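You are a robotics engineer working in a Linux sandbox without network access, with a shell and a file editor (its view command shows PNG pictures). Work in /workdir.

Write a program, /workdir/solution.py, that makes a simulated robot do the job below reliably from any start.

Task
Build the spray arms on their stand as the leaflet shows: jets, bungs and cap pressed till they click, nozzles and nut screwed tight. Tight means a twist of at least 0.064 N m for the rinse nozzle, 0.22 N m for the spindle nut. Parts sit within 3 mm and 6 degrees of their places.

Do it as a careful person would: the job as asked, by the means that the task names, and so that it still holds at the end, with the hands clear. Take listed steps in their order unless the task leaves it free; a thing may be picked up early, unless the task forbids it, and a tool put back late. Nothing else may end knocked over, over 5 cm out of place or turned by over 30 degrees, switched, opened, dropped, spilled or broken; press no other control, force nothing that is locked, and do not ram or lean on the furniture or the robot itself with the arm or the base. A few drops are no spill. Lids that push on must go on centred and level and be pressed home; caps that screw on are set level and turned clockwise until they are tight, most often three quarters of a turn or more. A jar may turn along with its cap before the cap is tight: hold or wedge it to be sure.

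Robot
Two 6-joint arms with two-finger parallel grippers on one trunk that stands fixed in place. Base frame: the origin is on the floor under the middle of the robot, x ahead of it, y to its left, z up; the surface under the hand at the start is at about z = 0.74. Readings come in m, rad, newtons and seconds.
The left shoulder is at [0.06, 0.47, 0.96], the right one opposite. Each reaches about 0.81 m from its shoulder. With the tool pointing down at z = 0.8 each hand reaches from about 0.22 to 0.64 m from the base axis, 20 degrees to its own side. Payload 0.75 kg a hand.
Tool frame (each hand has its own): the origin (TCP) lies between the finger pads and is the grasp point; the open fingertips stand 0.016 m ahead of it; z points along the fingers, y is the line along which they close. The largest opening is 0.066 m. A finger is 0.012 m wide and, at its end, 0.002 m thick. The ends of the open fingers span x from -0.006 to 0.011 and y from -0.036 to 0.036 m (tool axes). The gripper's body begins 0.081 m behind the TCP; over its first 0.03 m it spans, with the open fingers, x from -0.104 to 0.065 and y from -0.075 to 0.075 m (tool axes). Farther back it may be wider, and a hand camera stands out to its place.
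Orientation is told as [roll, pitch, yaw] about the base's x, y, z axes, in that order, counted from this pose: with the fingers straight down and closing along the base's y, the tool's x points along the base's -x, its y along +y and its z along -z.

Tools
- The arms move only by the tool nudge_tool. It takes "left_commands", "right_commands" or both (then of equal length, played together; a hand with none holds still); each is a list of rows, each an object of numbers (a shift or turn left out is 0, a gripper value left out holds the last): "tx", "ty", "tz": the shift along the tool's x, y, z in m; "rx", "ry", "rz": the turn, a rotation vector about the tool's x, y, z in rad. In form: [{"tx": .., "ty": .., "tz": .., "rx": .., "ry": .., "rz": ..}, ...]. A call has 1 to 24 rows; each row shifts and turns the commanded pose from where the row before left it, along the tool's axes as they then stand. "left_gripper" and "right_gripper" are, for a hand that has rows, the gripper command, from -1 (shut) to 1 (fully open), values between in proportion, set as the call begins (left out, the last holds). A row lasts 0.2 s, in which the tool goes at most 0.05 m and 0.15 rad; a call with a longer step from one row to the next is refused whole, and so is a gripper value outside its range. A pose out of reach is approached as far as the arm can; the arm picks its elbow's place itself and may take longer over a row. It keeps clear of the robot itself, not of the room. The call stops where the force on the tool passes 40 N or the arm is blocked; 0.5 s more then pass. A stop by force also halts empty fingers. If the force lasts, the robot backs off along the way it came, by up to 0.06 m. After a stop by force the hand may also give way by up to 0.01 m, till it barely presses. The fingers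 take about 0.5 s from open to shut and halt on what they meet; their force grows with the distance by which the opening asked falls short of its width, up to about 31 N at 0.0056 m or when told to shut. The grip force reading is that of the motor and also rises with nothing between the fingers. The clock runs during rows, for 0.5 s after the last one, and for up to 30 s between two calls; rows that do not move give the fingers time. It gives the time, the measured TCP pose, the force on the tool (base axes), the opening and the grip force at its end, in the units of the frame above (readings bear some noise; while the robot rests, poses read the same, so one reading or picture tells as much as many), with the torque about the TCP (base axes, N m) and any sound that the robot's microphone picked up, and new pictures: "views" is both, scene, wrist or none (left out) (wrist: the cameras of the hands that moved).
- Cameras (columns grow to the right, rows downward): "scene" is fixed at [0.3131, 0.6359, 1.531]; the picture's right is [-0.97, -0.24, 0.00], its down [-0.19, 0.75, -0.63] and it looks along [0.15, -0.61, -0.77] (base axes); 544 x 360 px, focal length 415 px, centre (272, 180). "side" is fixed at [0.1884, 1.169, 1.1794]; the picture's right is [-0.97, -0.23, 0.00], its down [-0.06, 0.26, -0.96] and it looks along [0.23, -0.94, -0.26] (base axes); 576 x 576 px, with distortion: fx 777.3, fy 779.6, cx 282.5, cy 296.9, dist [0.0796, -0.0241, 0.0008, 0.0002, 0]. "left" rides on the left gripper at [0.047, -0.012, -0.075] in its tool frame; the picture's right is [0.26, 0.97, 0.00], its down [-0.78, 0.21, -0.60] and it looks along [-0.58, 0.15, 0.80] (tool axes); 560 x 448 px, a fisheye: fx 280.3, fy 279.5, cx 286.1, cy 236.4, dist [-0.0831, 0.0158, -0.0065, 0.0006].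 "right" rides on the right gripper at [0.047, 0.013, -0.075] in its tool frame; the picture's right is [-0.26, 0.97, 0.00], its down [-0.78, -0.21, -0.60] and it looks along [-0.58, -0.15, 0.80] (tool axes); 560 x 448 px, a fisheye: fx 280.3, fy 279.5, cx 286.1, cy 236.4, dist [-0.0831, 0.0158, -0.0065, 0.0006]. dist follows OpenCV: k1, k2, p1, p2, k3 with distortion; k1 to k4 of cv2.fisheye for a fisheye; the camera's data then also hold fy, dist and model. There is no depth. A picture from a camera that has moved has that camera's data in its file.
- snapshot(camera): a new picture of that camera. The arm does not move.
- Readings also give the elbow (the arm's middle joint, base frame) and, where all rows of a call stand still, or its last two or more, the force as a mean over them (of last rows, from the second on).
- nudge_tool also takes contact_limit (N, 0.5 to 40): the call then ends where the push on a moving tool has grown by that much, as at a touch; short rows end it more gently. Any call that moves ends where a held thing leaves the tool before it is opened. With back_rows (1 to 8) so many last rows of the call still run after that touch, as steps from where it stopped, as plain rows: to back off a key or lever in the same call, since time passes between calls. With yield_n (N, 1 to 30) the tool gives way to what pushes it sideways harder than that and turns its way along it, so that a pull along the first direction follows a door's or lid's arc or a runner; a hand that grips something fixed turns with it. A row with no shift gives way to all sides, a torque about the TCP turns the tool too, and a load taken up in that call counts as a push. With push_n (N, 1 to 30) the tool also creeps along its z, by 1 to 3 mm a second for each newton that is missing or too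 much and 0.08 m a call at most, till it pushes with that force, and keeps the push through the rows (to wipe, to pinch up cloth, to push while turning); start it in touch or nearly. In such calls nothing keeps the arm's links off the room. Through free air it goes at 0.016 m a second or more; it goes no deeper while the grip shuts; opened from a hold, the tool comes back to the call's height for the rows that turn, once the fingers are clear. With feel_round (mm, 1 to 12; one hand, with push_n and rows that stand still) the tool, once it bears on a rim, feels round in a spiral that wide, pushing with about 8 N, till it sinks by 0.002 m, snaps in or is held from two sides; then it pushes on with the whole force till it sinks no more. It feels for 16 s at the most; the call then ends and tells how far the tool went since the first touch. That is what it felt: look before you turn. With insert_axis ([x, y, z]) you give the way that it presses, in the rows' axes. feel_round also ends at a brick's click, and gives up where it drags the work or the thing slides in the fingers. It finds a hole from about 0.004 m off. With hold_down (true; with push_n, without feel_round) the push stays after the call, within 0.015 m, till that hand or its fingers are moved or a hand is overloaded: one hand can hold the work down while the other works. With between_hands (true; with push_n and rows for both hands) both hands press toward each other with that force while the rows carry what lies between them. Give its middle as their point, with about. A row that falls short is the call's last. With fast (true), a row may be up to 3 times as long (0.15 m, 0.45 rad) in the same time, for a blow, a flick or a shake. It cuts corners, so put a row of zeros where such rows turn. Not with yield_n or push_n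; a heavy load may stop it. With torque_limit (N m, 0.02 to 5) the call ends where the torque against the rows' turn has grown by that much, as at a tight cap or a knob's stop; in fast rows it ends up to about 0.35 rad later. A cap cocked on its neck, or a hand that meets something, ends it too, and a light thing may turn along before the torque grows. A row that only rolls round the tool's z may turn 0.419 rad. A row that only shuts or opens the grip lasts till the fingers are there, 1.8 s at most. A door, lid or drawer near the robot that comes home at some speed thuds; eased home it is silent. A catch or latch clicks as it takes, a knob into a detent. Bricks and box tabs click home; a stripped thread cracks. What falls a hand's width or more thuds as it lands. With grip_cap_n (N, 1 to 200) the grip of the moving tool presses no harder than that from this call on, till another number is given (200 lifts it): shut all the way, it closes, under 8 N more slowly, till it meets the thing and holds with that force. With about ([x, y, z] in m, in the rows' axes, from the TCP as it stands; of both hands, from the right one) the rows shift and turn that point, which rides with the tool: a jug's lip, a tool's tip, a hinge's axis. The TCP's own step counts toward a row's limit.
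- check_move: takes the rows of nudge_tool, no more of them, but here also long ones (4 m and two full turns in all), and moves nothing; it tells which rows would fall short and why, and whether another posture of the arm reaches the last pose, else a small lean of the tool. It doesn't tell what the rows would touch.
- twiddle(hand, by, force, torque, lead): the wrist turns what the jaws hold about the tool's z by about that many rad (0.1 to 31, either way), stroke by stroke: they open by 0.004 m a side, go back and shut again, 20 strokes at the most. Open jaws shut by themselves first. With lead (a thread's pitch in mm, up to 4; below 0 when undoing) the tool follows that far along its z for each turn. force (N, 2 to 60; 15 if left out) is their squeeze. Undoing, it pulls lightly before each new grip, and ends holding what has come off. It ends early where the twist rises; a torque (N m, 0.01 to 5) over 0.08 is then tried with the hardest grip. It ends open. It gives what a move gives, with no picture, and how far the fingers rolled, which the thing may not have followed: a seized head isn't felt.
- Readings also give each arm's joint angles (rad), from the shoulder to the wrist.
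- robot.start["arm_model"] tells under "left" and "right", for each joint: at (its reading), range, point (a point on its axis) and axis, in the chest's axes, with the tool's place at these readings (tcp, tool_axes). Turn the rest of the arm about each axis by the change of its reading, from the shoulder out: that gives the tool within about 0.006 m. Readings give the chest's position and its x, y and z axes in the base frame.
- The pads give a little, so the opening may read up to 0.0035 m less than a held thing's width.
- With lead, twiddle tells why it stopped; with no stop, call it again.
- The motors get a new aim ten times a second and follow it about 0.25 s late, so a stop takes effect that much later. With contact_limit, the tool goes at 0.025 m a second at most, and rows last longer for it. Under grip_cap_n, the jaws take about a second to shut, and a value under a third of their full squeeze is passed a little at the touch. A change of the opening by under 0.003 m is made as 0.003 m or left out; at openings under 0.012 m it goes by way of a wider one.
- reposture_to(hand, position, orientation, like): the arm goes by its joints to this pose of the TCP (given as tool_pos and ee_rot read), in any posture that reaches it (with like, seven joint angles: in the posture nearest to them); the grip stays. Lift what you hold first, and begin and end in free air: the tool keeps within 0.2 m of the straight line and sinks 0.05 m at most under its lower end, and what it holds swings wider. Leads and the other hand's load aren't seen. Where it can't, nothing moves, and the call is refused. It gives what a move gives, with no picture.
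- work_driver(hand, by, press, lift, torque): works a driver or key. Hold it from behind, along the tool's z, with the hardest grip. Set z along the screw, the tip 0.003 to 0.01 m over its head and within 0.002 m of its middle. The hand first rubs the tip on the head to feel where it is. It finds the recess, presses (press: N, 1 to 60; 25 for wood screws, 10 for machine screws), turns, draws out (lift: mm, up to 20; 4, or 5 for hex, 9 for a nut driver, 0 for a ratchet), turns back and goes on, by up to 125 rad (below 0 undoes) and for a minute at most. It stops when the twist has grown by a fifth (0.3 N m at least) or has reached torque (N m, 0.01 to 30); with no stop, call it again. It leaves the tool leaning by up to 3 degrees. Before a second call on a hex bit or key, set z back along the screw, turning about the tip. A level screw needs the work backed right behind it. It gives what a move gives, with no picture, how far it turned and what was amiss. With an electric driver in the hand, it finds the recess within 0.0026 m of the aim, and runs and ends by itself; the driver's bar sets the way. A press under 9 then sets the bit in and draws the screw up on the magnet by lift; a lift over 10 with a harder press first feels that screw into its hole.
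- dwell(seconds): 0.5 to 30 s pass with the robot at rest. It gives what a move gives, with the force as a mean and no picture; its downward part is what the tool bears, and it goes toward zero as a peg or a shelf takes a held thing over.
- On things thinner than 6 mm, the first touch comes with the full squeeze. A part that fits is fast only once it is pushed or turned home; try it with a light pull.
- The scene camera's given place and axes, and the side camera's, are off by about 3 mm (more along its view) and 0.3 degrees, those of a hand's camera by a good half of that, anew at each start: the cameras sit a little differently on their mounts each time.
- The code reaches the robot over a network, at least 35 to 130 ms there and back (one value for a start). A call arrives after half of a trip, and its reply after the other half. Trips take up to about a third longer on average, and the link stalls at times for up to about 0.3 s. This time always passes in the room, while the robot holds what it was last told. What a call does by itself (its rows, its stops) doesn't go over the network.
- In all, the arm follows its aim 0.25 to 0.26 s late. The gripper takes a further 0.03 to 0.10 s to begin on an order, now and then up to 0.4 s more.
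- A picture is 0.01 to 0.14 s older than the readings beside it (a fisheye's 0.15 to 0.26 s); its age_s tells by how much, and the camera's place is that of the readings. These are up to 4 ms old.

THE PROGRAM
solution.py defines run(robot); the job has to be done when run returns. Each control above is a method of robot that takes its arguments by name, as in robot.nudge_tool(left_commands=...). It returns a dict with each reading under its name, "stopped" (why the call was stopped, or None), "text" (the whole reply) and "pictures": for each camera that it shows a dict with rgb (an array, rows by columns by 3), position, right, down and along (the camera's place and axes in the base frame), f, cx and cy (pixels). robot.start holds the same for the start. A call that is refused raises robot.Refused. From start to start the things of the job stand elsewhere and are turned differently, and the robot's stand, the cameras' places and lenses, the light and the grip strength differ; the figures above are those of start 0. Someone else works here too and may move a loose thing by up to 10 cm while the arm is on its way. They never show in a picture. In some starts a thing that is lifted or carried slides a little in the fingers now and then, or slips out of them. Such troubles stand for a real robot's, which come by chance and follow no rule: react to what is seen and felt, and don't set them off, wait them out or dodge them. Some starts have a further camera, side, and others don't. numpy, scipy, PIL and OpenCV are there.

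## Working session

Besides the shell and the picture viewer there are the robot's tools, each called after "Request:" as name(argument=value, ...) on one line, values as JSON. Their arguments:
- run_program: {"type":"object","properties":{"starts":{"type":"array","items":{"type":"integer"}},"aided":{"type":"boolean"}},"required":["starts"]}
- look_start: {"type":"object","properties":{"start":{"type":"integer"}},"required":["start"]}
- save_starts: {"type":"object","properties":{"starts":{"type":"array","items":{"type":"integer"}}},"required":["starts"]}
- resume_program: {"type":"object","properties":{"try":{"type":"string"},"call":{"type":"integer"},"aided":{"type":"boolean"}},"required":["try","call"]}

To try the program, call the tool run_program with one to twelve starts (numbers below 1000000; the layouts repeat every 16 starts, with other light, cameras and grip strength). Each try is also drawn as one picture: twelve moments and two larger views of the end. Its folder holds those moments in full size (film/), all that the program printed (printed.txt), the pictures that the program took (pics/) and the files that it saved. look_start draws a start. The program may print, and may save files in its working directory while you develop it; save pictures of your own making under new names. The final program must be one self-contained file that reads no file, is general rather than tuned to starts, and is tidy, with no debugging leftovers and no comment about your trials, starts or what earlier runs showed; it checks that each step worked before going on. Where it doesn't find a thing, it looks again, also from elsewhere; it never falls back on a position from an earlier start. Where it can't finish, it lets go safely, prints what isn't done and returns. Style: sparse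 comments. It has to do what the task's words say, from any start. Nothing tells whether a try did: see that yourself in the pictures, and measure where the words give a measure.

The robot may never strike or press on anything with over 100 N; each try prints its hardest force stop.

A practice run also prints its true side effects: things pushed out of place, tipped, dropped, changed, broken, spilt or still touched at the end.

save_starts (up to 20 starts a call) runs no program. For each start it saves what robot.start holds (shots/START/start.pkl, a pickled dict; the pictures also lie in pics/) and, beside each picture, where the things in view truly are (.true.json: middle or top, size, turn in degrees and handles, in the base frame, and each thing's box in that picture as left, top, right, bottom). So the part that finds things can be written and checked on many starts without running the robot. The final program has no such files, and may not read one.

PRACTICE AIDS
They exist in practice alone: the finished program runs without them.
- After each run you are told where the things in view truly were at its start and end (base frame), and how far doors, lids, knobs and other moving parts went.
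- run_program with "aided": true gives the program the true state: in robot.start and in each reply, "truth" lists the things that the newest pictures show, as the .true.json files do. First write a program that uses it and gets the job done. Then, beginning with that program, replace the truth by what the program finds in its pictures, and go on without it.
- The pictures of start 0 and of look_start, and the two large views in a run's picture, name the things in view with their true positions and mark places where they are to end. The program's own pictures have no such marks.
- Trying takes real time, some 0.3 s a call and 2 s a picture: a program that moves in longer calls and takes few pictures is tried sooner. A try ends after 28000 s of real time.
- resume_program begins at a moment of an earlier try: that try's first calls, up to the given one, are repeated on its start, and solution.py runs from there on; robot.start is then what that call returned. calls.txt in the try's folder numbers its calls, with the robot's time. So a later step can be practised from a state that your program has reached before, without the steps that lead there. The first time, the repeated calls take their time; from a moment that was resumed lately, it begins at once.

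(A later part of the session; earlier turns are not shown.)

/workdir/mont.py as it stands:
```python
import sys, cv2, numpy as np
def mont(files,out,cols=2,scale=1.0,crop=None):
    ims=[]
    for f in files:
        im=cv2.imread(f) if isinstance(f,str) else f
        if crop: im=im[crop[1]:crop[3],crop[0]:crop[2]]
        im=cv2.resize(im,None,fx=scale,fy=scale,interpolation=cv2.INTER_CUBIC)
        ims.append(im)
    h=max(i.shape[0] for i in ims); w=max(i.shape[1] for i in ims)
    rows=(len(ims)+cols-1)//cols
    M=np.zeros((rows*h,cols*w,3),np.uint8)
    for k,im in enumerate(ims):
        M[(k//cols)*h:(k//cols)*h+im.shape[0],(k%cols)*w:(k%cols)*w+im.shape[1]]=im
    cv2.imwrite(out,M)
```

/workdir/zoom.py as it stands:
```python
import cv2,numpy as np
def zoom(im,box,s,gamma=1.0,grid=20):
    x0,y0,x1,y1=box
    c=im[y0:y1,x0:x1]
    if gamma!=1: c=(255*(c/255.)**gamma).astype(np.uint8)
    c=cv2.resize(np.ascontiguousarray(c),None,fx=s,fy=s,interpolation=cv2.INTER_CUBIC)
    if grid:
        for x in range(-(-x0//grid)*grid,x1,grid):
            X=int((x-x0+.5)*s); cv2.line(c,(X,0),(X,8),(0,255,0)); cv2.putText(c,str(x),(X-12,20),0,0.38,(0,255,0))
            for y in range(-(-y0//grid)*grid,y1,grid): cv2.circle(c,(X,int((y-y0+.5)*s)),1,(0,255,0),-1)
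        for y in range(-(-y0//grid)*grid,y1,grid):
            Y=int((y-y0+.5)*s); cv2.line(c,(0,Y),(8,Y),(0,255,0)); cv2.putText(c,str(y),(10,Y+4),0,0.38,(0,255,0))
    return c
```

```bash
cd /workdir && cat src/f_models.py src/g_cal.py exp/common.py
```

```text
def finger_shape():
    s = Shape()
    for a, b, step, weight in (((-0.5, 0, 15.7), (7.2, 0, 15.7), 0.8, 1.5),
                               ((-2.42, 0.19, 13), (-23.4, 6, -45), 2, 1),
                               ((8.59, 3.01, 13.5), (16.89, 21, -28), 2, 1),
                               ((1.74, 1.95, -8), (-26.95, 6.16, -45), 3, 0.3),
                               ((2.99, 2.56, -8), (7.62, 4.54, -30), 3, 0.5)):
        s.line(np.array(a) * MM, np.array(b) * MM, step * MM, weight)
    return s


def stand_shape():
    """The low cradles lie on the x axis, the high ones on the y axis."""
    s = Shape()
    half, top = 110 * MM, 6 * MM
    corners = np.array([(1, 1, 0), (-1, 1, 0), (-1, -1, 0), (1, -1, 0), (1, 1, 0)]) * half
    s.path(corners + EZ * top, step=5 * MM)
    s.path(corners, step=5 * MM, weight=0.4)
    s.box(corners[2], corners[0] + EZ * top)
    for u, v, wide, outer, inner, seat, ear in ((EX, EY, 21.3, 21.7, 17.4, 30, 39.7), (EY, EX, 15.4, 15.9, 11.2, 68, 77.8)):
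        for end in (-1, 1):
            def at(a, b, z):
                return (end * u * (89.25 + 5.85 * a) + v * b + EZ * z) * MM
            s.box(at(-1, -wide, 6), at(1, wide, seat))
            for k in (-1, 1):
                s.box(at(-1, k * wide, seat), at(1, k * (inner + wide) / 2, (seat + ear) / 2))
                for b, z, weight in ((outer, ear, 1), (inner, seat, 1), (wide, 6, 0.5)):
                    s.line(at(-1, k * b, z), at(1, k * b, z), 3 * MM, weight)
                s.line(at(k, -inner, seat), at(k, inner, seat))
                s.line(at(k, -wide, 6), at(k, wide, 6), weight=0.5)
                for a in (-1, 1):
                    s.path([at(a, k * wide, 6), at(a, k * wide, seat), at(a, k * outer, ear), at(a, k * inner, seat)])
    s.drum(21.6 * MM, top, 21.6 * MM, 18.5 * MM, n=3, weight=0.5)
    s.drum(19.2 * MM, 18.5 * MM, 19.2 * MM, 22.4 * MM, n=0)
    s.drum(5.85 * MM, 22.4 * MM, 5.85 * MM, 91.3 * MM, n=16, weight=0.5)
    s.drum(4.9 * MM, 91.3 * MM, 4.9 * MM, 119.8 * MM, n=8, weight=0.5)
    for r, z, n, weight in ((21.6, 6, 24, 0.5), (21.6, 18.5, 24, 0.5), (19.2, 22.5, 36, 1), (5.85, 91.3, 12, 0.5),
                            (3.9, 120.7, 12, 1)):
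        s.circle(r * MM, z * MM, n=n, weight=weight)
    return s


def lathe(profile, marks=(), faint=()):
    """A round thing from its outline (radius, height in mm) and further circles that show on it."""
    s = Shape()
    outline = np.array(profile) * MM
    for (r0, z0), (r1, z1) in zip(outline, outline[1:]):
        if z1 > z0:
            s.drum(r0, z0, r1, z1, n=int((z1 - z0) / (1.8 * MM)))
    for k, (r, z) in enumerate(list(profile) + list(marks)):
        s.circle(r * MM, z * MM, n=int(np.clip(3 * r, 10, 32)), weight=0.25 if k in faint else 1.0)
    return s


def bar(length, width, height, holes):
    s = Shape()
    x, y, h = length / 2 * MM, width / 2 * MM, height * MM
    corners = np.array([(x, y, 0), (-x, y, 0), (-x, -y, 0), (x, -y, 0), (x, y, 0)])
    s.box(corners[2], corners[0] + EZ * h)
    s.path(corners + EZ * h, step=5 * MM)
    s.path(corners, step=5 * MM, weight=0.3)
    s.circle(6.3 * MM, h, n=16)
    for at, r in holes:
        for end in (-1, 1):
            s.circle(r * MM, h, (end * at * MM, 0), n=14)
    return s


class Kind:
    """A kind of part. Its frame lies in the middle of its underside; hold is the height at which it is gripped."""

    def __init__(self, name, width, height, hold, shape, stem=0, length=0):
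        self.name, self.shape = name, shape
        self.width, self.height, self.hold, self.stem, self.length = (v * MM for v in (width, height, hold, stem, length))


JET = Kind("jet", 15, 21, 15.5, lathe([(2.8, 0), (4.1, 2.4), (4.1, 8), (7.45, 8), (7.45, 19), (5.5, 21)],
                                      [(2.4, 21)], [1]), 8)
BUNG = Kind("bung", 22, 21, 15.5, lathe([(4.5, 0), (5.8, 2.4), (5.8, 8), (10.9, 8), (10.9, 19), (9, 21)], (), [1]), 8)
NOZZLE = Kind("nozzle", 19, 21, 15.5, lathe([(2.6, 0), (3.9, 2.4), (3.9, 8), (9.45, 8), (9.45, 19), (7.5, 21)],
                                            [(1, 21)], [1]), 8)
RING = Kind("ring", 32, 8, 5, lathe([(16, 0), (16, 8)], [(6.4, 8)]))
SPACER = Kind("spacer", 21.5, 20, 12, lathe([(10.6, 0), (10.6, 20)], [(6.8, 20)], [0]))
NUT = Kind("nut", 35, 12, 7.5, lathe([(17.3, 0), (17.3, 11.3), (16.3, 12)], [(5.5, 12)], [1]))
CAP = Kind("cap", 18, 16, 8, lathe([(8.8, 0), (8.8, 8.4), (9, 12.4), (7, 14.4), (3, 15.8)], (), [3, 4]))
WIDE = Kind("wide arm", 32, 18, 11, bar(300, 32.3, 18, [(40, 4.3), (72, 4.3), (104, 4.3), (136, 6.1)]), length=300)
NARROW = Kind("narrow arm", 20, 14, 9, bar(264, 20.2, 14, [(58, 4.1), (118, 4.1)]), length=264)
def fit_mount(eyes):
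    """The camera's true place on the tool, from the fingers' edges."""
    nominal, shape, sights = eyes[0].mount, finger_shape(), []
    for eye in eyes:
        eye.room = cv2.distanceTransform(eye.rim.astype(np.uint8), cv2.DIST_L2, 3)
        for side in (-1, 1):
            finger = frame(EY * side * eye.opening / 2, np.diag([1.0, side, 1.0]))
            sights.append(Sight(eye, shape, lambda x, F=finger: inv(moved(nominal, x)) @ F))
    fit = Fit(sights, [2 * MM] * 3 + [0.002] * 3).search().refine()
    return moved(nominal, fit.x), fit.share


def cross_matrix(v):
    return np.cross(np.eye(3), v)


class Calibration:
    """Finds both arms' joint offsets and the stand's place from sightings of the resting stand."""

    ARM = [0.025, 0.025, 0.025, 0.05, 0.05, 0.05] + [0.7 * MM] * 3 + [0.004] * 3
    NOISE = np.diag([0.6 * MM] * 3 + [0.002] * 3) ** 2

    def __init__(self, arms, stand):
        self.arms, self.stand, self.sightings = arms, stand, []
        self.spread = np.array(self.ARM * 2 + [0.2, 0.2, 1.0])
        self.x = np.r_[np.zeros(24), stand[:2, 3], heading(stand[:3, 0])]
        self.mean, self.cov = self.x.copy(), np.diag(self.spread ** 2)

    def slopes(self, arm, q):
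        """The camera's pose, and how its gap to a pose that rides on the stand changes with the unknowns."""
        k = 12 * self.arms.index(arm)
        tool = arm.pose_at(q)
        camera, R = tool @ arm.mount, tool[:3, :3]
        A = np.zeros((6, 27))
        A[:, k:k + 6] = arm.chain.jacobian(q + arm.offsets, camera[:3, 3])
        A[:3, k + 6:k + 9], A[3:, k + 9:k + 12] = R, R
        A[:3, k + 9:k + 12] = -cross_matrix(camera[:3, 3] - tool[:3, 3]) @ R
        A[:2, 24:26] = -np.eye(2)
        A[:, 26] = -np.r_[np.cross(EZ, camera[:3, 3] - self.stand[:3, 3]), EZ]
        return camera, A

    def doubt(self, arm):
        """Covariance of the camera's pose against the stand."""
        A = self.slopes(arm, arm.q)[1]
        return A @ self.cov @ A.T + 4 * self.NOISE

    def add(self, arm, camera, cov):
        self.sightings.append((arm, arm.q.copy(), inv(self.stand) @ camera, np.linalg.inv(cov + self.NOISE)))
        for k in range(4):
            H = np.diag(self.spread ** -2.0)
            b = H @ (self.mean - self.x)
            self.misses = []
            for who, q, seen, W in self.sightings:
                camera, A = self.slopes(who, q)
                r = gap(self.stand @ seen, camera)
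                self.misses.append(np.sqrt(r @ W @ r))
                W = W / (1 + (self.misses[-1] / 6) ** 2 * (k > 0))
                H, b = H + A.T @ W @ A, b + A.T @ W @ r
            self.cov = np.linalg.inv(H)
            self.x += self.cov @ b
            for who, x in zip(self.arms, (self.x[:12], self.x[12:24])):
                who.offsets, who.trim = x[:6].copy(), moved(np.eye(4), x[6:])
            self.stand = flat(*self.x[24:26], TABLE, self.x[26])


import pickle,time
np.set_printoptions(precision=2,suppress=True,linewidth=200)
SHOTS=[]
LOG=open('log.txt','w')
def say(*a):
    print(*a,file=LOG,flush=True)
def keep(a,tag=''):
    p=a.reply['pictures'][a.side]
    SHOTS.append(dict(tag=tag,side=a.side,q=a.q.copy(),opening=a.opening,mount=a.mount.copy(),T=a.pose@a.mount,pic={k:p[k] for k in('rgb','dist','f','fy','cx','cy')},truth=a.reply.get('truth')))
def tool_at(p,yaw,tilt=0.0,toward=None):
    toward=yaw if toward is None else toward
    return frame(p,turn(np.cross(along(toward),EZ)*tilt)@turn(EZ*yaw)@DOWN)
def true_of(reply,name):
    return [t for t in reply['truth'] if name in t['name']]
def calibrate(robot,n=8):
    arms=[Arm(robot,s) for s in('left','right')]
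    t=true_of(robot.start,'stand')[0]
    cal=Calibration(arms,flat(*t['centre'][:2],TABLE,t['yaw']*DEG)); cal.spread[24:]=[.002,.002,.02]; cal.cov=np.diag(cal.spread**2)
    shape=stand_shape(); rng=np.random.default_rng(1)
    for a,sg in zip(arms,(1,-1)):
        eyes=[a.eye()]
        a.follow(a.arc(tool_at((0.33,sg*0.27,0.95),0)),opening=0.03,look=True,rest=4); eyes.append(a.eye())
        a.mount,share=fit_mount(eyes); say(a.side,'mount',share,gap(a.mount,eyes[0].mount)*1e3)
    for a,sg in zip(arms,(1,-1)):
        S=cal.stand[:3,3]; az=heading(S-a.chain.shoulder); k=0
        for back,side,z,yaw,tilt,toward in ((.1,0,.93,0,.1,0),(.08,.08,.90,.9,.25,.9),(.08,-.08,.90,-.9,.25,-.9),(.06,0,.9,0,.5,0),(.22,0,.9,1.2,-.2,0),(.2,.1,.88,-.5,.3,1.),(.2,-.1,.88,.5,.3,-1.),(.3,0,.86,-1.3,0,0))[:n]:
            for extra in np.arange(0,.3,.02):
                T=tool_at((S-along(az)*(back+extra)+along(az+np.pi/2)*side)*(1,1,0)+EZ*z,az+yaw,tilt,az+toward)
                if a.chain.slack(a.joints(T))>0.03: break
            a.follow(a.arc(T),opening=0.066,look=True,rest=2); e=a.eye()
            f=Fit([Sight(e,shape,lambda x:inv(moved(e.T,x))@cal.stand)],cal.doubt(a)).search().refine()
            if f.share>0.55 and f.count>60: cal.add(a,moved(e.T,f.x),f.cov)
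            say(a.side,'cal',round(f.share,2),f.count,f.x*1e3,a.offsets*1e3); keep(a,'cal')
        a.follow(a.arc(tool_at((0.33,sg*0.3,0.95),0)))
    say('misses',np.array(cal.misses),'stand',cal.x[24:]*[1e3,1e3,57.3],[gap(a.trim,np.eye(4))*1e3 for a in arms])
    for s in SHOTS:
        a=arms[s['side']=='right']; s['T']=a.pose_at(s['q'])@a.mount
    return arms,cal
```

```bash
cd /workdir && cat exp/tools.py; cat exp/e9.py; cat dev.py
```

```text
STATES=[]
PAD=np.array([3,0,10])*MM
def brief(r):
    return ' | '.join(l for l in r['text'].split('\n') if not l.startswith(('left_','right_','chest','stops so','left joints','right joints','truth')))[:700]
def state(a,tag):
    r=a.reply; h=a.side
    say(tag,'p',a.pose[:3,3]*1e3,'w %.1f g %.1f'%(a.opening*1e3,r[h+'_grip_force']),'F',r.get(h+'_mean force',r[h+'_contact_force']),'T',r[h+'_ft_torque'],'lead',np.round((a.aim-a.q)*1e3),brief(r)[:600]); STATES.append((a.side,a.q.copy(),a.aim.copy(),r[h+'_contact_force'],r[h+'_ft_torque'],tag)); pickle.dump(STATES,open('states.pkl','wb'))
KINDS={k.name:k for k in(JET,BUNG,NOZZLE,RING,SPACER,NUT,CAP,WIDE,NARROW)}; NAME={id(k.shape):k.name for k in KINDS.values()}
class Lab:
    def __init__(s,robot,n):
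        s.robot=robot; s.arms=[Arm(robot,h) for h in('left','right')]; s.L,s.R=s.arms
        for a,c in zip(s.arms,pickle.load(open(f'/workdir/calib{n}.pkl','rb'))): a.offsets,a.trim,a.mount=c
        s.off=np.array({0:(-.002,.002,0),9:(.008,-.010,0),13:(.001,-.0015,0)}[n])
        s.base=stand_shape(); s.on={'stand':[],'wide':None,'narrow':None}; s.held=None
        t=true_of(robot.start,'stand'); s.truth=robot.start['truth']; s.n=n
        if t: s.stand=flat(*(t[0]['centre']+s.off)[:2],TABLE,t[0]['yaw']*DEG)
    def save(s):
        d={k:v for k,v in s.__dict__.items() if k not in('robot','arms','L','R','base')}
        d['held']=s.held and (s.held[0].name,s.held[1]); d['on']={k:v and [(NAME[id(sh)],p) for sh,p in v] for k,v in s.on.items()}
        A=[{k:(v.__dict__ if k=='chain' else v) for k,v in a.__dict__.items() if k not in('robot',)} for a in s.arms]
        pickle.dump((d,A),open('state.pkl','wb')); pickle.dump(SHOTS,open('shots.pkl','wb'))
    @staticmethod
    def load(robot,run):
        d,A=pickle.load(open(f'/workdir/runs/{run}/state.pkl','rb')); s=Lab.__new__(Lab); s.__dict__.update(d); s.robot=robot; s.arms=[]; s.base=stand_shape()
        s.held=s.held and (KINDS[s.held[0]],s.held[1]); s.on={k:v and [(KINDS[n].shape,p) for n,p in v] for k,v in s.on.items()}
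        for x in A:
            a=Arm.__new__(Arm); a.__dict__.update(x); a.chain=Chain.__new__(Chain); a.chain.__dict__.update(x['chain']); a.robot=robot; s.arms.append(a); a.bias=a.bias*getattr(s,'v2',0)
        s.L,s.R=s.arms; s.v2=1; return s
    def things(s,name): return [frame(np.array([*t['centre'][:2],t['foot_top_z'][0]])+s.off,turn(EZ*wrap(t['yaw']*DEG,np.pi))) for t in s.truth if name in t['name'] and t['tilt']<5]
    def up(s,a,z,**k):
        T=a.pose; T[2,3]=max(T[2,3],z)
        while a.chain.slack(a.joints(T))<0 : T[:3,3]-=.005*unit((T[:3,3]-a.chain.shoulder)*(1,1,0))
        return T
    def go(s,a,T,z=.90,**k):
        U=s.up(a,z); V=T.copy(); V[2,3]=max(z,T[2,3]); path=[]
        if U[2,3]>a.pose[2,3]+.002: path+=a.line(U,.04)
        path+=a.arc(V,start=path[-1] if path else None)
        if V[2,3]>T[2,3]+.002: path+=a.line(T,.025,start=V)
        a.follow(path,**k)
    def park(s,a): s.go(a,tool_at((.3,.33 if a.side=='left' else -.33,.93),0))
    def see(s,a,spread=(.004,.015),tag='see'):
        e=a.eye(); keep(a,tag); items=[(s.base.with_parts(s.on['stand']),lambda x:np.eye(4))]
        if s.on['wide'] is not None: items.append((WIDE.shape.with_parts(s.on['wide']),lambda x:flat(x[6],x[7],.031+x[12],x[8])))
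        if s.on['narrow'] is not None: items.append((NARROW.shape.with_parts(s.on['narrow']),lambda x:flat(x[9],x[10],.070+x[13],x[11]+np.pi/2)))
        S=s.stand; W=lambda x:inv(moved(e.T,x[:6]))@S
        held=[(s.held[0].shape,inv(a.mount)@s.held[1])] if s.held else []
        sights=[Sight(e,sh,lambda x,l=l:W(x)@l(x),lambda x,sh=sh:[(o,W(x)@m(x)) for o,m in items if o is not sh]+held) for sh,l in items]
        f=Fit(sights,[spread[0]]*3+[spread[1]]*3+[.0005,.0005,.015]*2+[.002]*2).search().refine()
        s.frames=[e.T@W(f.x)@l(f.x) for _,l in items]; F=s.frames[0]
        say('  see',round(f.share,2),f.count,f.x*1e3); s.stand=flat(*F[:2,3],TABLE,heading(F[:3,0]))
        return s.frames
    def find(s,a,kind,T,spread=(.004,.004,.0012,.01,.01,.01)):
        e=a.eye(); keep(a,kind.name); C=frame(EZ*kind.height/2)
        f=Fit([Sight(e,kind.shape,lambda x:inv(e.T)@moved(T@C,x)@inv(C))],spread).search().refine()
        say('  find',kind.name,round(f.share,2),f.count,f.x*1e3); return moved(T@C,f.x)@inv(C)
    def inhand(s,a,pitch=.06):
        kind,H=s.held; e=a.eye(); keep(a,'held '+kind.name); C=frame(EZ*kind.hold)
        f=Fit([Sight(e,kind.shape,lambda x:inv(a.mount)@moved(H@C,x)@inv(C))],[.002,.0007,.002,.015,pitch,.015]).search().refine()
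        s.held=(kind,moved(H@C,f.x)@inv(C)); say('  held',kind.name,round(f.share,2),f.count,f.x*1e3,'sd',np.sqrt(np.diag(f.cov))*1e3)
    def pick(s,a,kind,T,R,spread=(.004,.004,.0012,.01,.01,.01),force=31,hold=None,extra=.014,PAD=PAD):
        hold=hold or kind.hold
        G=lambda T:frame(apply(T,EZ*hold)-R@PAD,R)
        s.go(a,moved(G(T),np.r_[0,0,.03,0,0,0]),opening=min(kind.width+extra,.066),look=True,rest=2)
        T=s.find(a,kind,T,spread)
        if kind.length: R=turn(EZ*wrap(heading(T[:3,0])-heading(R[:,0]),np.pi))@R
        a.follow(a.line(G(T),.008)); say('  first',(apply(T,EZ*hold)-apply(a.pose,PAD))*1e3); m=a.settle(PAD,apply(T,EZ*hold),(.001,.001)); say('  settled',m*1e3)
        s.held=(kind,inv(a.pose)@T); a.grip(max(0,kind.width-force/31*.0056) if force<31 else 0); state(a,'gripped')
        a.weight={'wide arm':4.6,'narrow arm':2.0}.get(kind.name,0)
        s.held[1][1,3]-=apply(s.held[1],EZ*hold)[1]
        a.follow(a.line(moved(a.pose,np.r_[0,0,.03,0,0,0]),.008),look=True,rest=2); state(a,'lifted'); s.inhand(a)
    def hover(s,a,where,R,gap_=.012):
        kind,H=s.held; R=turn_between(R@H[:3,2],EZ)@R
        s.go(a,frame(where()+EZ*gap_-R@H[:3,3],R),z=.915,look=True,rest=2); s.inhand(a,.03); s.see(a)
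    def lower(s,a,goal,tol=.0005,speed=.004):
        kind,H=s.held; R=a.pose[:3,:3]; R=turn_between(R@H[:3,2],EZ)@R
        a.follow(a.line(frame(goal-R@H[:3,3],R),speed)); say('  first',(goal-apply(a.pose,H[:3,3]))*1e3)
        if tol: say('  settled',a.settle(H[:3,3],goal,(tol,.001))*1e3,a.reply['time'])
    def tip(s,a): return apply(a.pose,s.held[1][:3,3])
    def release(s,a,more=.008,z=.03,look=True):
        a.grip(min(s.held[0].width+more,.066)); state(a,'released'); s.held=None; a.weight=0
        a.follow(a.line(s.up(a,a.pose[2,3]+z),.01),look=look,rest=2); state(a,'off')
        if look: keep(a,'after')
    def press(s,a,forces,point=PAD):
        base=a.aim.copy(); J=a.chain.jacobian(a.q+a.offsets,apply(a.pose,point))
        for F in forces:
            aim=base+J[2]*-F/a.STIFFNESS; a.send(split(a.chain,a.aim,[(a.aim+aim)/2,aim,aim,aim])); state(a,'press %g'%F)
    def drag(s,a,shift):
        a.follow(a.line(moved(a.pose,np.r_[shift,0,0,0]),.01),learn=False); state(a,'dragged')
def radial(a,p): return heading(np.array(p)-a.chain.shoulder)
def reach(a,p,least=0,point=PAD,yaw=0):
    for tilt in np.arange(least,1,.02):
        T=tool_at(p,radial(a,p)+yaw,tilt); T[:3,3]-=T[:3,:3]@point
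        if a.chain.slack(a.joints(T))>.05: return T[:3,:3]

def which(robot):
    c=true_of(robot.start,'stand')[0]['centre']; return {460:0,493:9,514:13}[round(c[0]*1e3)]
def reach_along(a,p,way,least=0):
    for tilt in np.arange(least,1,.02):
        for w in (way,way+np.pi):
            T=tool_at(p,w,tilt); T[:3,3]-=T[:3,:3]@PAD
            if a.chain.slack(a.joints(T))>.1 and along(w)@along(radial(a,p))>-.2: return T[:3,:3]
def haul(s,a,goal):
    F=8
    for k in range(12):
        p=apply(a.pose,PAD); miss=(goal-p)*(1,1,0)
        if norm(miss)<.005: break
        step=min(norm(miss),.025); d=unit(miss); T=frame(p+d*step+EZ*(goal-p)[2]-s.Rh@PAD,s.Rh); q=a.joints(T,a.q); aim=q+a.bias+a.give(q,d*F+EZ*(9+2*(s.n==0)),PAD)
        try: a.send(split(a.chain,a.aim,[a.aim+(aim-a.aim)*t for t in(.3,.6,1)]))
        except Trouble as e: say(e)
        got=(apply(a.pose,PAD)-p)@d; state(a,'haul %.0f %.0f F %.0f'%(step*1e3,got*1e3,F))
        F=np.clip(F+150*(step-got),3,14)
    a.follow([a.q]*2,learn=False); state(a,'relaxed')
def feel(s,a,push,wide=4,rows=2,**k):
    R=a.pose[:3,:3]; t0=a.reply['time']
    if wide: k['feel_round']=wide
    try: a.send([a.aim]*rows,push_n=push,insert_axis=(R.T@-EZ).tolist(),**k)
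    except Trouble as e: say(e)
    a.aim=a.q+a.lead(a.q); a.lean=np.zeros(6); state(a,'feel %.1fs'%(a.reply['time']-t0))
def sink(s,a,dz,rows=2):
    a.creep(s.held[1][:3,3],-EZ*dz,rows)
def resync(a,q=None):
    q=a.q if q is None else q; aim=q+a.lead(q); T=a.chain.pose(aim); t0=a.reply['time']
    r=a.robot.reposture_to(hand=a.side,position=T[:3,3].tolist(),orientation=Rotation.from_matrix(T[:3,:3]@DOWN.T).as_euler('xyz').tolist(),like=list(a.reply[a.side+'_joint angles']))
    a.take(r); a.aim=aim; a.lean=np.zeros(6); state(a,'resync %.1fs'%(r['time']-t0))
def insert(s,a,h,depth,wide=4,gap_=.005,rigid=None):
    tip=lambda t:say('  tip',t,(s.tip(a)-h)*1e3)
    if rigid is None: s.lower(a,h+EZ*gap_,.001)
    else:
        a.follow(a.line(frame(h+EZ*gap_,rigid)@inv(s.held[1]),.005)); say('  settled',a.settle(s.held[1][:3,3],h+EZ*gap_,(.001,.002))*1e3)
    tip('above'); sink(s,a,gap_+depth,3); tip('sunk')
    if s.tip(a)[2]>h[2]-.002:
        feel(s,a,8,wide); tip('felt'); a.sync()
def spindle(s,a,seat,rigid=False):
    F=s.frames[0]; H=s.held[1]; Rr=None
    if rigid:
        Rr=F[:3,:3]@turn(EZ*np.pi/2); Rr=Rr if (a.pose@H)[:3,0]@Rr[:,0]>0 else Rr@turn(EZ*np.pi)
    insert(s,a,apply(F,(0,0,.121)),.006,rigid=Rr)
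    for k in range(4):
        z=s.tip(a)[2]-F[2,3]
        if z<seat+.002: break
        to=max(seat-.002,.083 if z>.088 else 0); T=a.pose@H; T[:3,3]=apply(F,(0,0,to))
        a.follow(a.line(T@inv(H),.008),learn=False); state(a,'down %.3f'%(s.tip(a)[2]-F[2,3]))
        if z>.088 and s.tip(a)[2]-F[2,3]>.089: feel(s,a,8,3); a.sync()
def roll(a,by,**k):
    n=int(abs(by)/.4)+1; kw={}
    if k.pop('look',False): kw['views']='wrist'
    a.take(a.robot.nudge_tool(**{a.side+'_commands':[{'rz':by/n}]*n+[{'rz':0.}]*k.pop('rest',0)},**k,**kw)); a.aim=a.aim+np.r_[0,0,0,0,0,by]
def near_truth(a,name,p):
    T=[t for t in a.reply.get('truth',[]) if name in t['name'] and norm(np.array(t['centre'][:2])-p[:2])<.03]
    return T and (T[0]['centre'][2],T[0]['yaw'],T[0]['tilt'])
def swing(a,P,R0,t0,t1,step=.3):
    q=a.q; path=[]
    for t in np.linspace(t0,t1,int(abs(t1-t0)/step)+2)[1:]:
        R=turn(-EZ*t)@R0; q=a.joints(frame(P-R@PAD,R),q); path.append(q)
    return path
def strokes(s,a,kind,P,R0,half,forces,parts=2,look=False,width=None,push=3):
    def log(t):
        r=a.reply; F=np.array(r[a.side+'_contact_force']); T=r[a.side+'_ft_torque'][2]+np.cross(a.pose[:3,3]-apply(a.pose,PAD),F)[2]
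        say(t,'off',np.round((apply(a.pose,PAD)-P)*1e3,1),'F',F,'T %.2f'%T,'w %.1f g %.1f'%(a.opening*1e3,r[a.side+'_grip_force']),'lead5 %.0f'%((a.aim-a.q)[5]*1e3),near_truth(a,kind.name,P) or '',brief(r))
    now=wrap(heading(R0[:,1])-heading(a.pose[:3,1])); width=width or kind.width-.001
    for F in forces:
        a.follow(swing(a,P,R0,now,-half),fast=True,opening=width+.011); log('back'); a.settle(PAD,P,(.002,.0015),2)
        a.grip(max(width-F/31*.0056,0)); log('shut %g'%F); ts=np.linspace(-half,half,parts+1)
        for t0,t1 in zip(ts,ts[1:]): a.follow(swing(a,P,R0,t0,t1),fast=True,learn=False,push=push,look=look and t1==half); log(' turn')
        a.grip(width+.011); now=half
def run(robot):
    s=Lab.load(robot,'017_start9'); L,R=s.arms; h=s.h; V=lambda y,t=0:tool_at((0,0,0),y,t)[:3,:3]
    try:
        R.grip(.029); s.held=None; az=radial(R,h); P=h+EZ*.0095
        strokes(s,R,NOZZLE,P,V(az,.35),.8,[12]*5,1)
        R.follow(R.line(moved(R.pose,np.r_[0,0,.03,0,0,0]),.01),look=True,rest=2); s.see(R); s.find(R,NOZZLE,s.frames[2]@frame((.058,0,.006)),(.0005,.0005,.003,.03,.03,.01))
        h=apply(s.frames[2],(-.118,0,.014)); az=radial(R,h); s.go(R,frame(h+EZ*.035,V(az)),look=True,rest=2); s.see(R); h=apply(s.frames[2],(-.118,0,.014)); s.find(R,NOZZLE,s.frames[2]@frame((-.118,0,.006)),(.0005,.0005,.003,.03,.03,.01)); say(near_truth(R,'nozzle',h))
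        P=h+EZ*.0085; R.follow(R.line(frame(P-V(az)@PAD,V(az)),.01))
        strokes(s,R,NOZZLE,P,V(az),1.5,[6,6,10,10,15,15,22,31,31],3,True)
    except (Trouble,robot.Refused) as e: say(e)
    finally: s.save()
import glob,pickle,time,sys
for _f in sorted(glob.glob('/workdir/src/[a-y]*.py')): exec(compile(open(_f).read(),_f,'exec'))
from mont import mont
from zoom import zoom
np.set_printoptions(precision=3,suppress=True,linewidth=200)
def tool_of(r,h): return frame(r[h+'_tool_pos'],Rotation.from_euler('xyz',r[h+'_ee_rot']).as_matrix()@DOWN)
def cam_of(p):
    U,_,V=np.linalg.svd(np.array([p['right'],p['down'],p['along']]).T); return frame(p['position'],U@V)
def eye_of(r,h):
    p=r['pictures'][h]; T=cam_of(p); e=Eye(p,inv(tool_of(r,h))@T,r[h+'_grip_width']); e.T=T; return e
def draw(fit,s=2,box=None,gamma=0.7,eye=None):
    eye=eye or fit.sights[0].eye
    im=eye.rgb[:,:,::-1].astype(np.uint8).copy()
    pts=[]
    for g in fit.sights:
        if g.eye is eye and g.select(fit.x):
            uv=g.pixels(fit.x); o,st=eye.crossings(uv,g.normal,2); hit=((np.abs(o)<1)&(st>5)).any(1); pts+=list(zip(uv,hit))
    if box is None:
        U=np.array([p[0] for p in pts]) if pts else np.array([[0,0],[560,448]]); box=(*np.maximum(U.min(0)-15,0).astype(int),*np.minimum(U.max(0)+15,eye.size).astype(int))
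    if s>20: s=s/max(box[2]-box[0],box[3]-box[1])
    im[(eye.room>0)&(eye.room<1.2)]=(255,128,0)
    c=zoom(im,box,s,gamma,0)
    for uv,hit in pts: cv2.circle(c,tuple(np.round((uv-box[:2]+.5)*s*4-2).astype(int)),4,(0,230,0) if hit else (0,0,255),-1,cv2.LINE_AA,2)
    return c
def bundle(shape_fn,G,free,fits,reaches=(4,3,3,2,2,1.5),which=0,gp=3.0):
    """refine geometry dict G (mm) over fits; sight `which` of each fit uses shape_fn(G)"""
    G=dict(G); n=len(free)
    for reach in reaches:
        sh=shape_fn(G); alt=[shape_fn({**G,k:G[k]+0.01}) for k in free]; data=[]
        for f in fits:
            ss=f.sights if which is None else [f.sights[which]]
            for s in ss: s.shape=sh
            f.refine((reach,))
            rows=[]
            for s in ss:
                if not s.select(f.x): continue
                T=s.pose(f.x); o=inv(T)[:3,3]; P0=sh.edges(o)[0]
                idx=np.array([np.argmin(norm(P0-p,axis=1)) for p in s.P])
                uv,J=s.slopes(f.x,f.steps); J=np.einsum('ij,ijk->ik',s.normal,J)
                Jg=[]
                for a in alt:
                    Pa=a.edges(o)[0]
                    Jg.append(((s.eye.pixels(apply(T,Pa[idx]))-uv)*s.normal).sum(1)/0.01 if len(Pa)==len(P0) else np.zeros(len(idx)))
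                rows.append((J,np.array(Jg).T,s.weight,*s.eye.crossings(uv,s.normal,reach)))
            if rows: data.append([np.concatenate(p) for p in zip(*rows)]+[np.linalg.inv(f.prior),np.zeros(len(f.x)),f.x.copy()])
        dg=np.zeros(n)
        for scale in np.geomspace(.7*reach,max(.2*reach,.45),5):
            H=np.eye(n)/gp**2; b=-dg/gp**2; keep=[];allr=[]
            for d in data:
                J,Jg,W,off,stg,I,dx,_=d; miss=off-(J@dx+Jg@dg)[:,None]; pick=(np.minimum(stg,60)/(1+(miss/scale)**2)).argmax(1); ar=np.arange(len(J))
                r=miss[ar,pick]; w=W*np.clip((stg[ar,pick]-3)/12,0,1)/(1+(r/scale)**2)**2
                A=np.linalg.inv(J.T@(J*w[:,None])+I); B=J.T@(Jg*w[:,None]); c=J.T@(w*r)-I@(d[7]+dx)
                H+=Jg.T@(Jg*w[:,None])-B.T@A@B; b+=Jg.T@(w*r)-B.T@A@c; keep.append((A,B,c)); allr.append(r)
            s_=np.linalg.solve(H,b); dg+=s_
            for d,(A,B,c) in zip(data,keep): d[6]=d[6]+A@(c-B@s_)
        for k,v in zip(free,dg): G[k]+=v
        allr=np.concatenate(allr)
    print('median |r|',np.median(np.abs(allr)),'inl',np.mean(np.abs(allr)<1))
    print({k:round(float(v),2) for k,v in G.items()}); print('sd',{k:round(float(v),2) for k,v in zip(free,np.sqrt(np.diag(np.linalg.inv(H))))})
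    return G
def shot_eye(s):
    e=Eye(s['pic'],s['mount'],s['opening']); e.T=s['T']; e.side=s['side']; return e
def load_shots(run,tag=None):
    return [s for s in pickle.load(open(f'/workdir/runs/{run}/shots.pkl','rb')) if tag is None or s['tag']==tag]
def rect(e,P,half,n=240,gamma=0.7):
    """pinhole-like crop round world point P, upright"""
    o=e.T[:3,3]; z=unit(P-o); x=unit(np.cross(z,EZ)); y=np.cross(z,x); g=np.linspace(-half,half,n)
    W=P+g[None,:,None]*x+g[:,None,None]*y; uv=e.project(W.reshape(-1,3)).reshape(n,n,2).astype(np.float32)
    im=cv2.remap(e.rgb,uv[...,0],uv[...,1],cv2.INTER_CUBIC)
    return (255*(np.clip(im,0,255)/255)**gamma).astype(np.uint8)[:,:,::-1].copy()
def ortho(eyes,z,x0,x1,y0,y1,res=0.0004,grid=0.02):
    xs=np.arange(x0,x1,res); ys=np.arange(y1,y0,-res); W=np.stack([*np.meshgrid(xs,ys),np.full((len(ys),len(xs)),z)],2).reshape(-1,3)
    best=np.full(len(W),-1.); out=np.zeros((len(W),3),np.float32)
    for e in eyes:
        uv=e.project(W).reshape(len(ys),len(xs),2).astype(np.float32); d=e.T[:3,3]-W
        sc=(d[:,2]/norm(d,axis=1))*(cv2.remap(e.room,uv[...,0],uv[...,1],cv2.INTER_LINEAR).ravel()>4)*(apply(inv(e.T),W)[:,2]>0)
        c=cv2.remap(e.rgb,uv[...,0],uv[...,1],cv2.INTER_CUBIC).reshape(-1,3); m=sc>best; out[m]=c[m]; best[m]=sc[m]
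    im=(255*(np.clip(out,0,255)/255)**.7).astype(np.uint8).reshape(len(ys),len(xs),3)[:,:,::-1].copy()
    if grid:
        for x in np.arange(np.ceil(x0/grid)*grid,x1,grid):
            cv2.putText(im,'%d'%round(x*1e3),(int((x-x0)/res)-12,10),0,.35,(0,255,0))
            for y in np.arange(np.ceil(y0/grid)*grid,y1,grid):
                cv2.circle(im,(int((x-x0)/res),int((y1-y)/res)),1,(0,255,0),-1); cv2.putText(im,'%d'%round(y*1e3),(0,int((y1-y)/res)+4),0,.35,(0,255,0))
    return im
```

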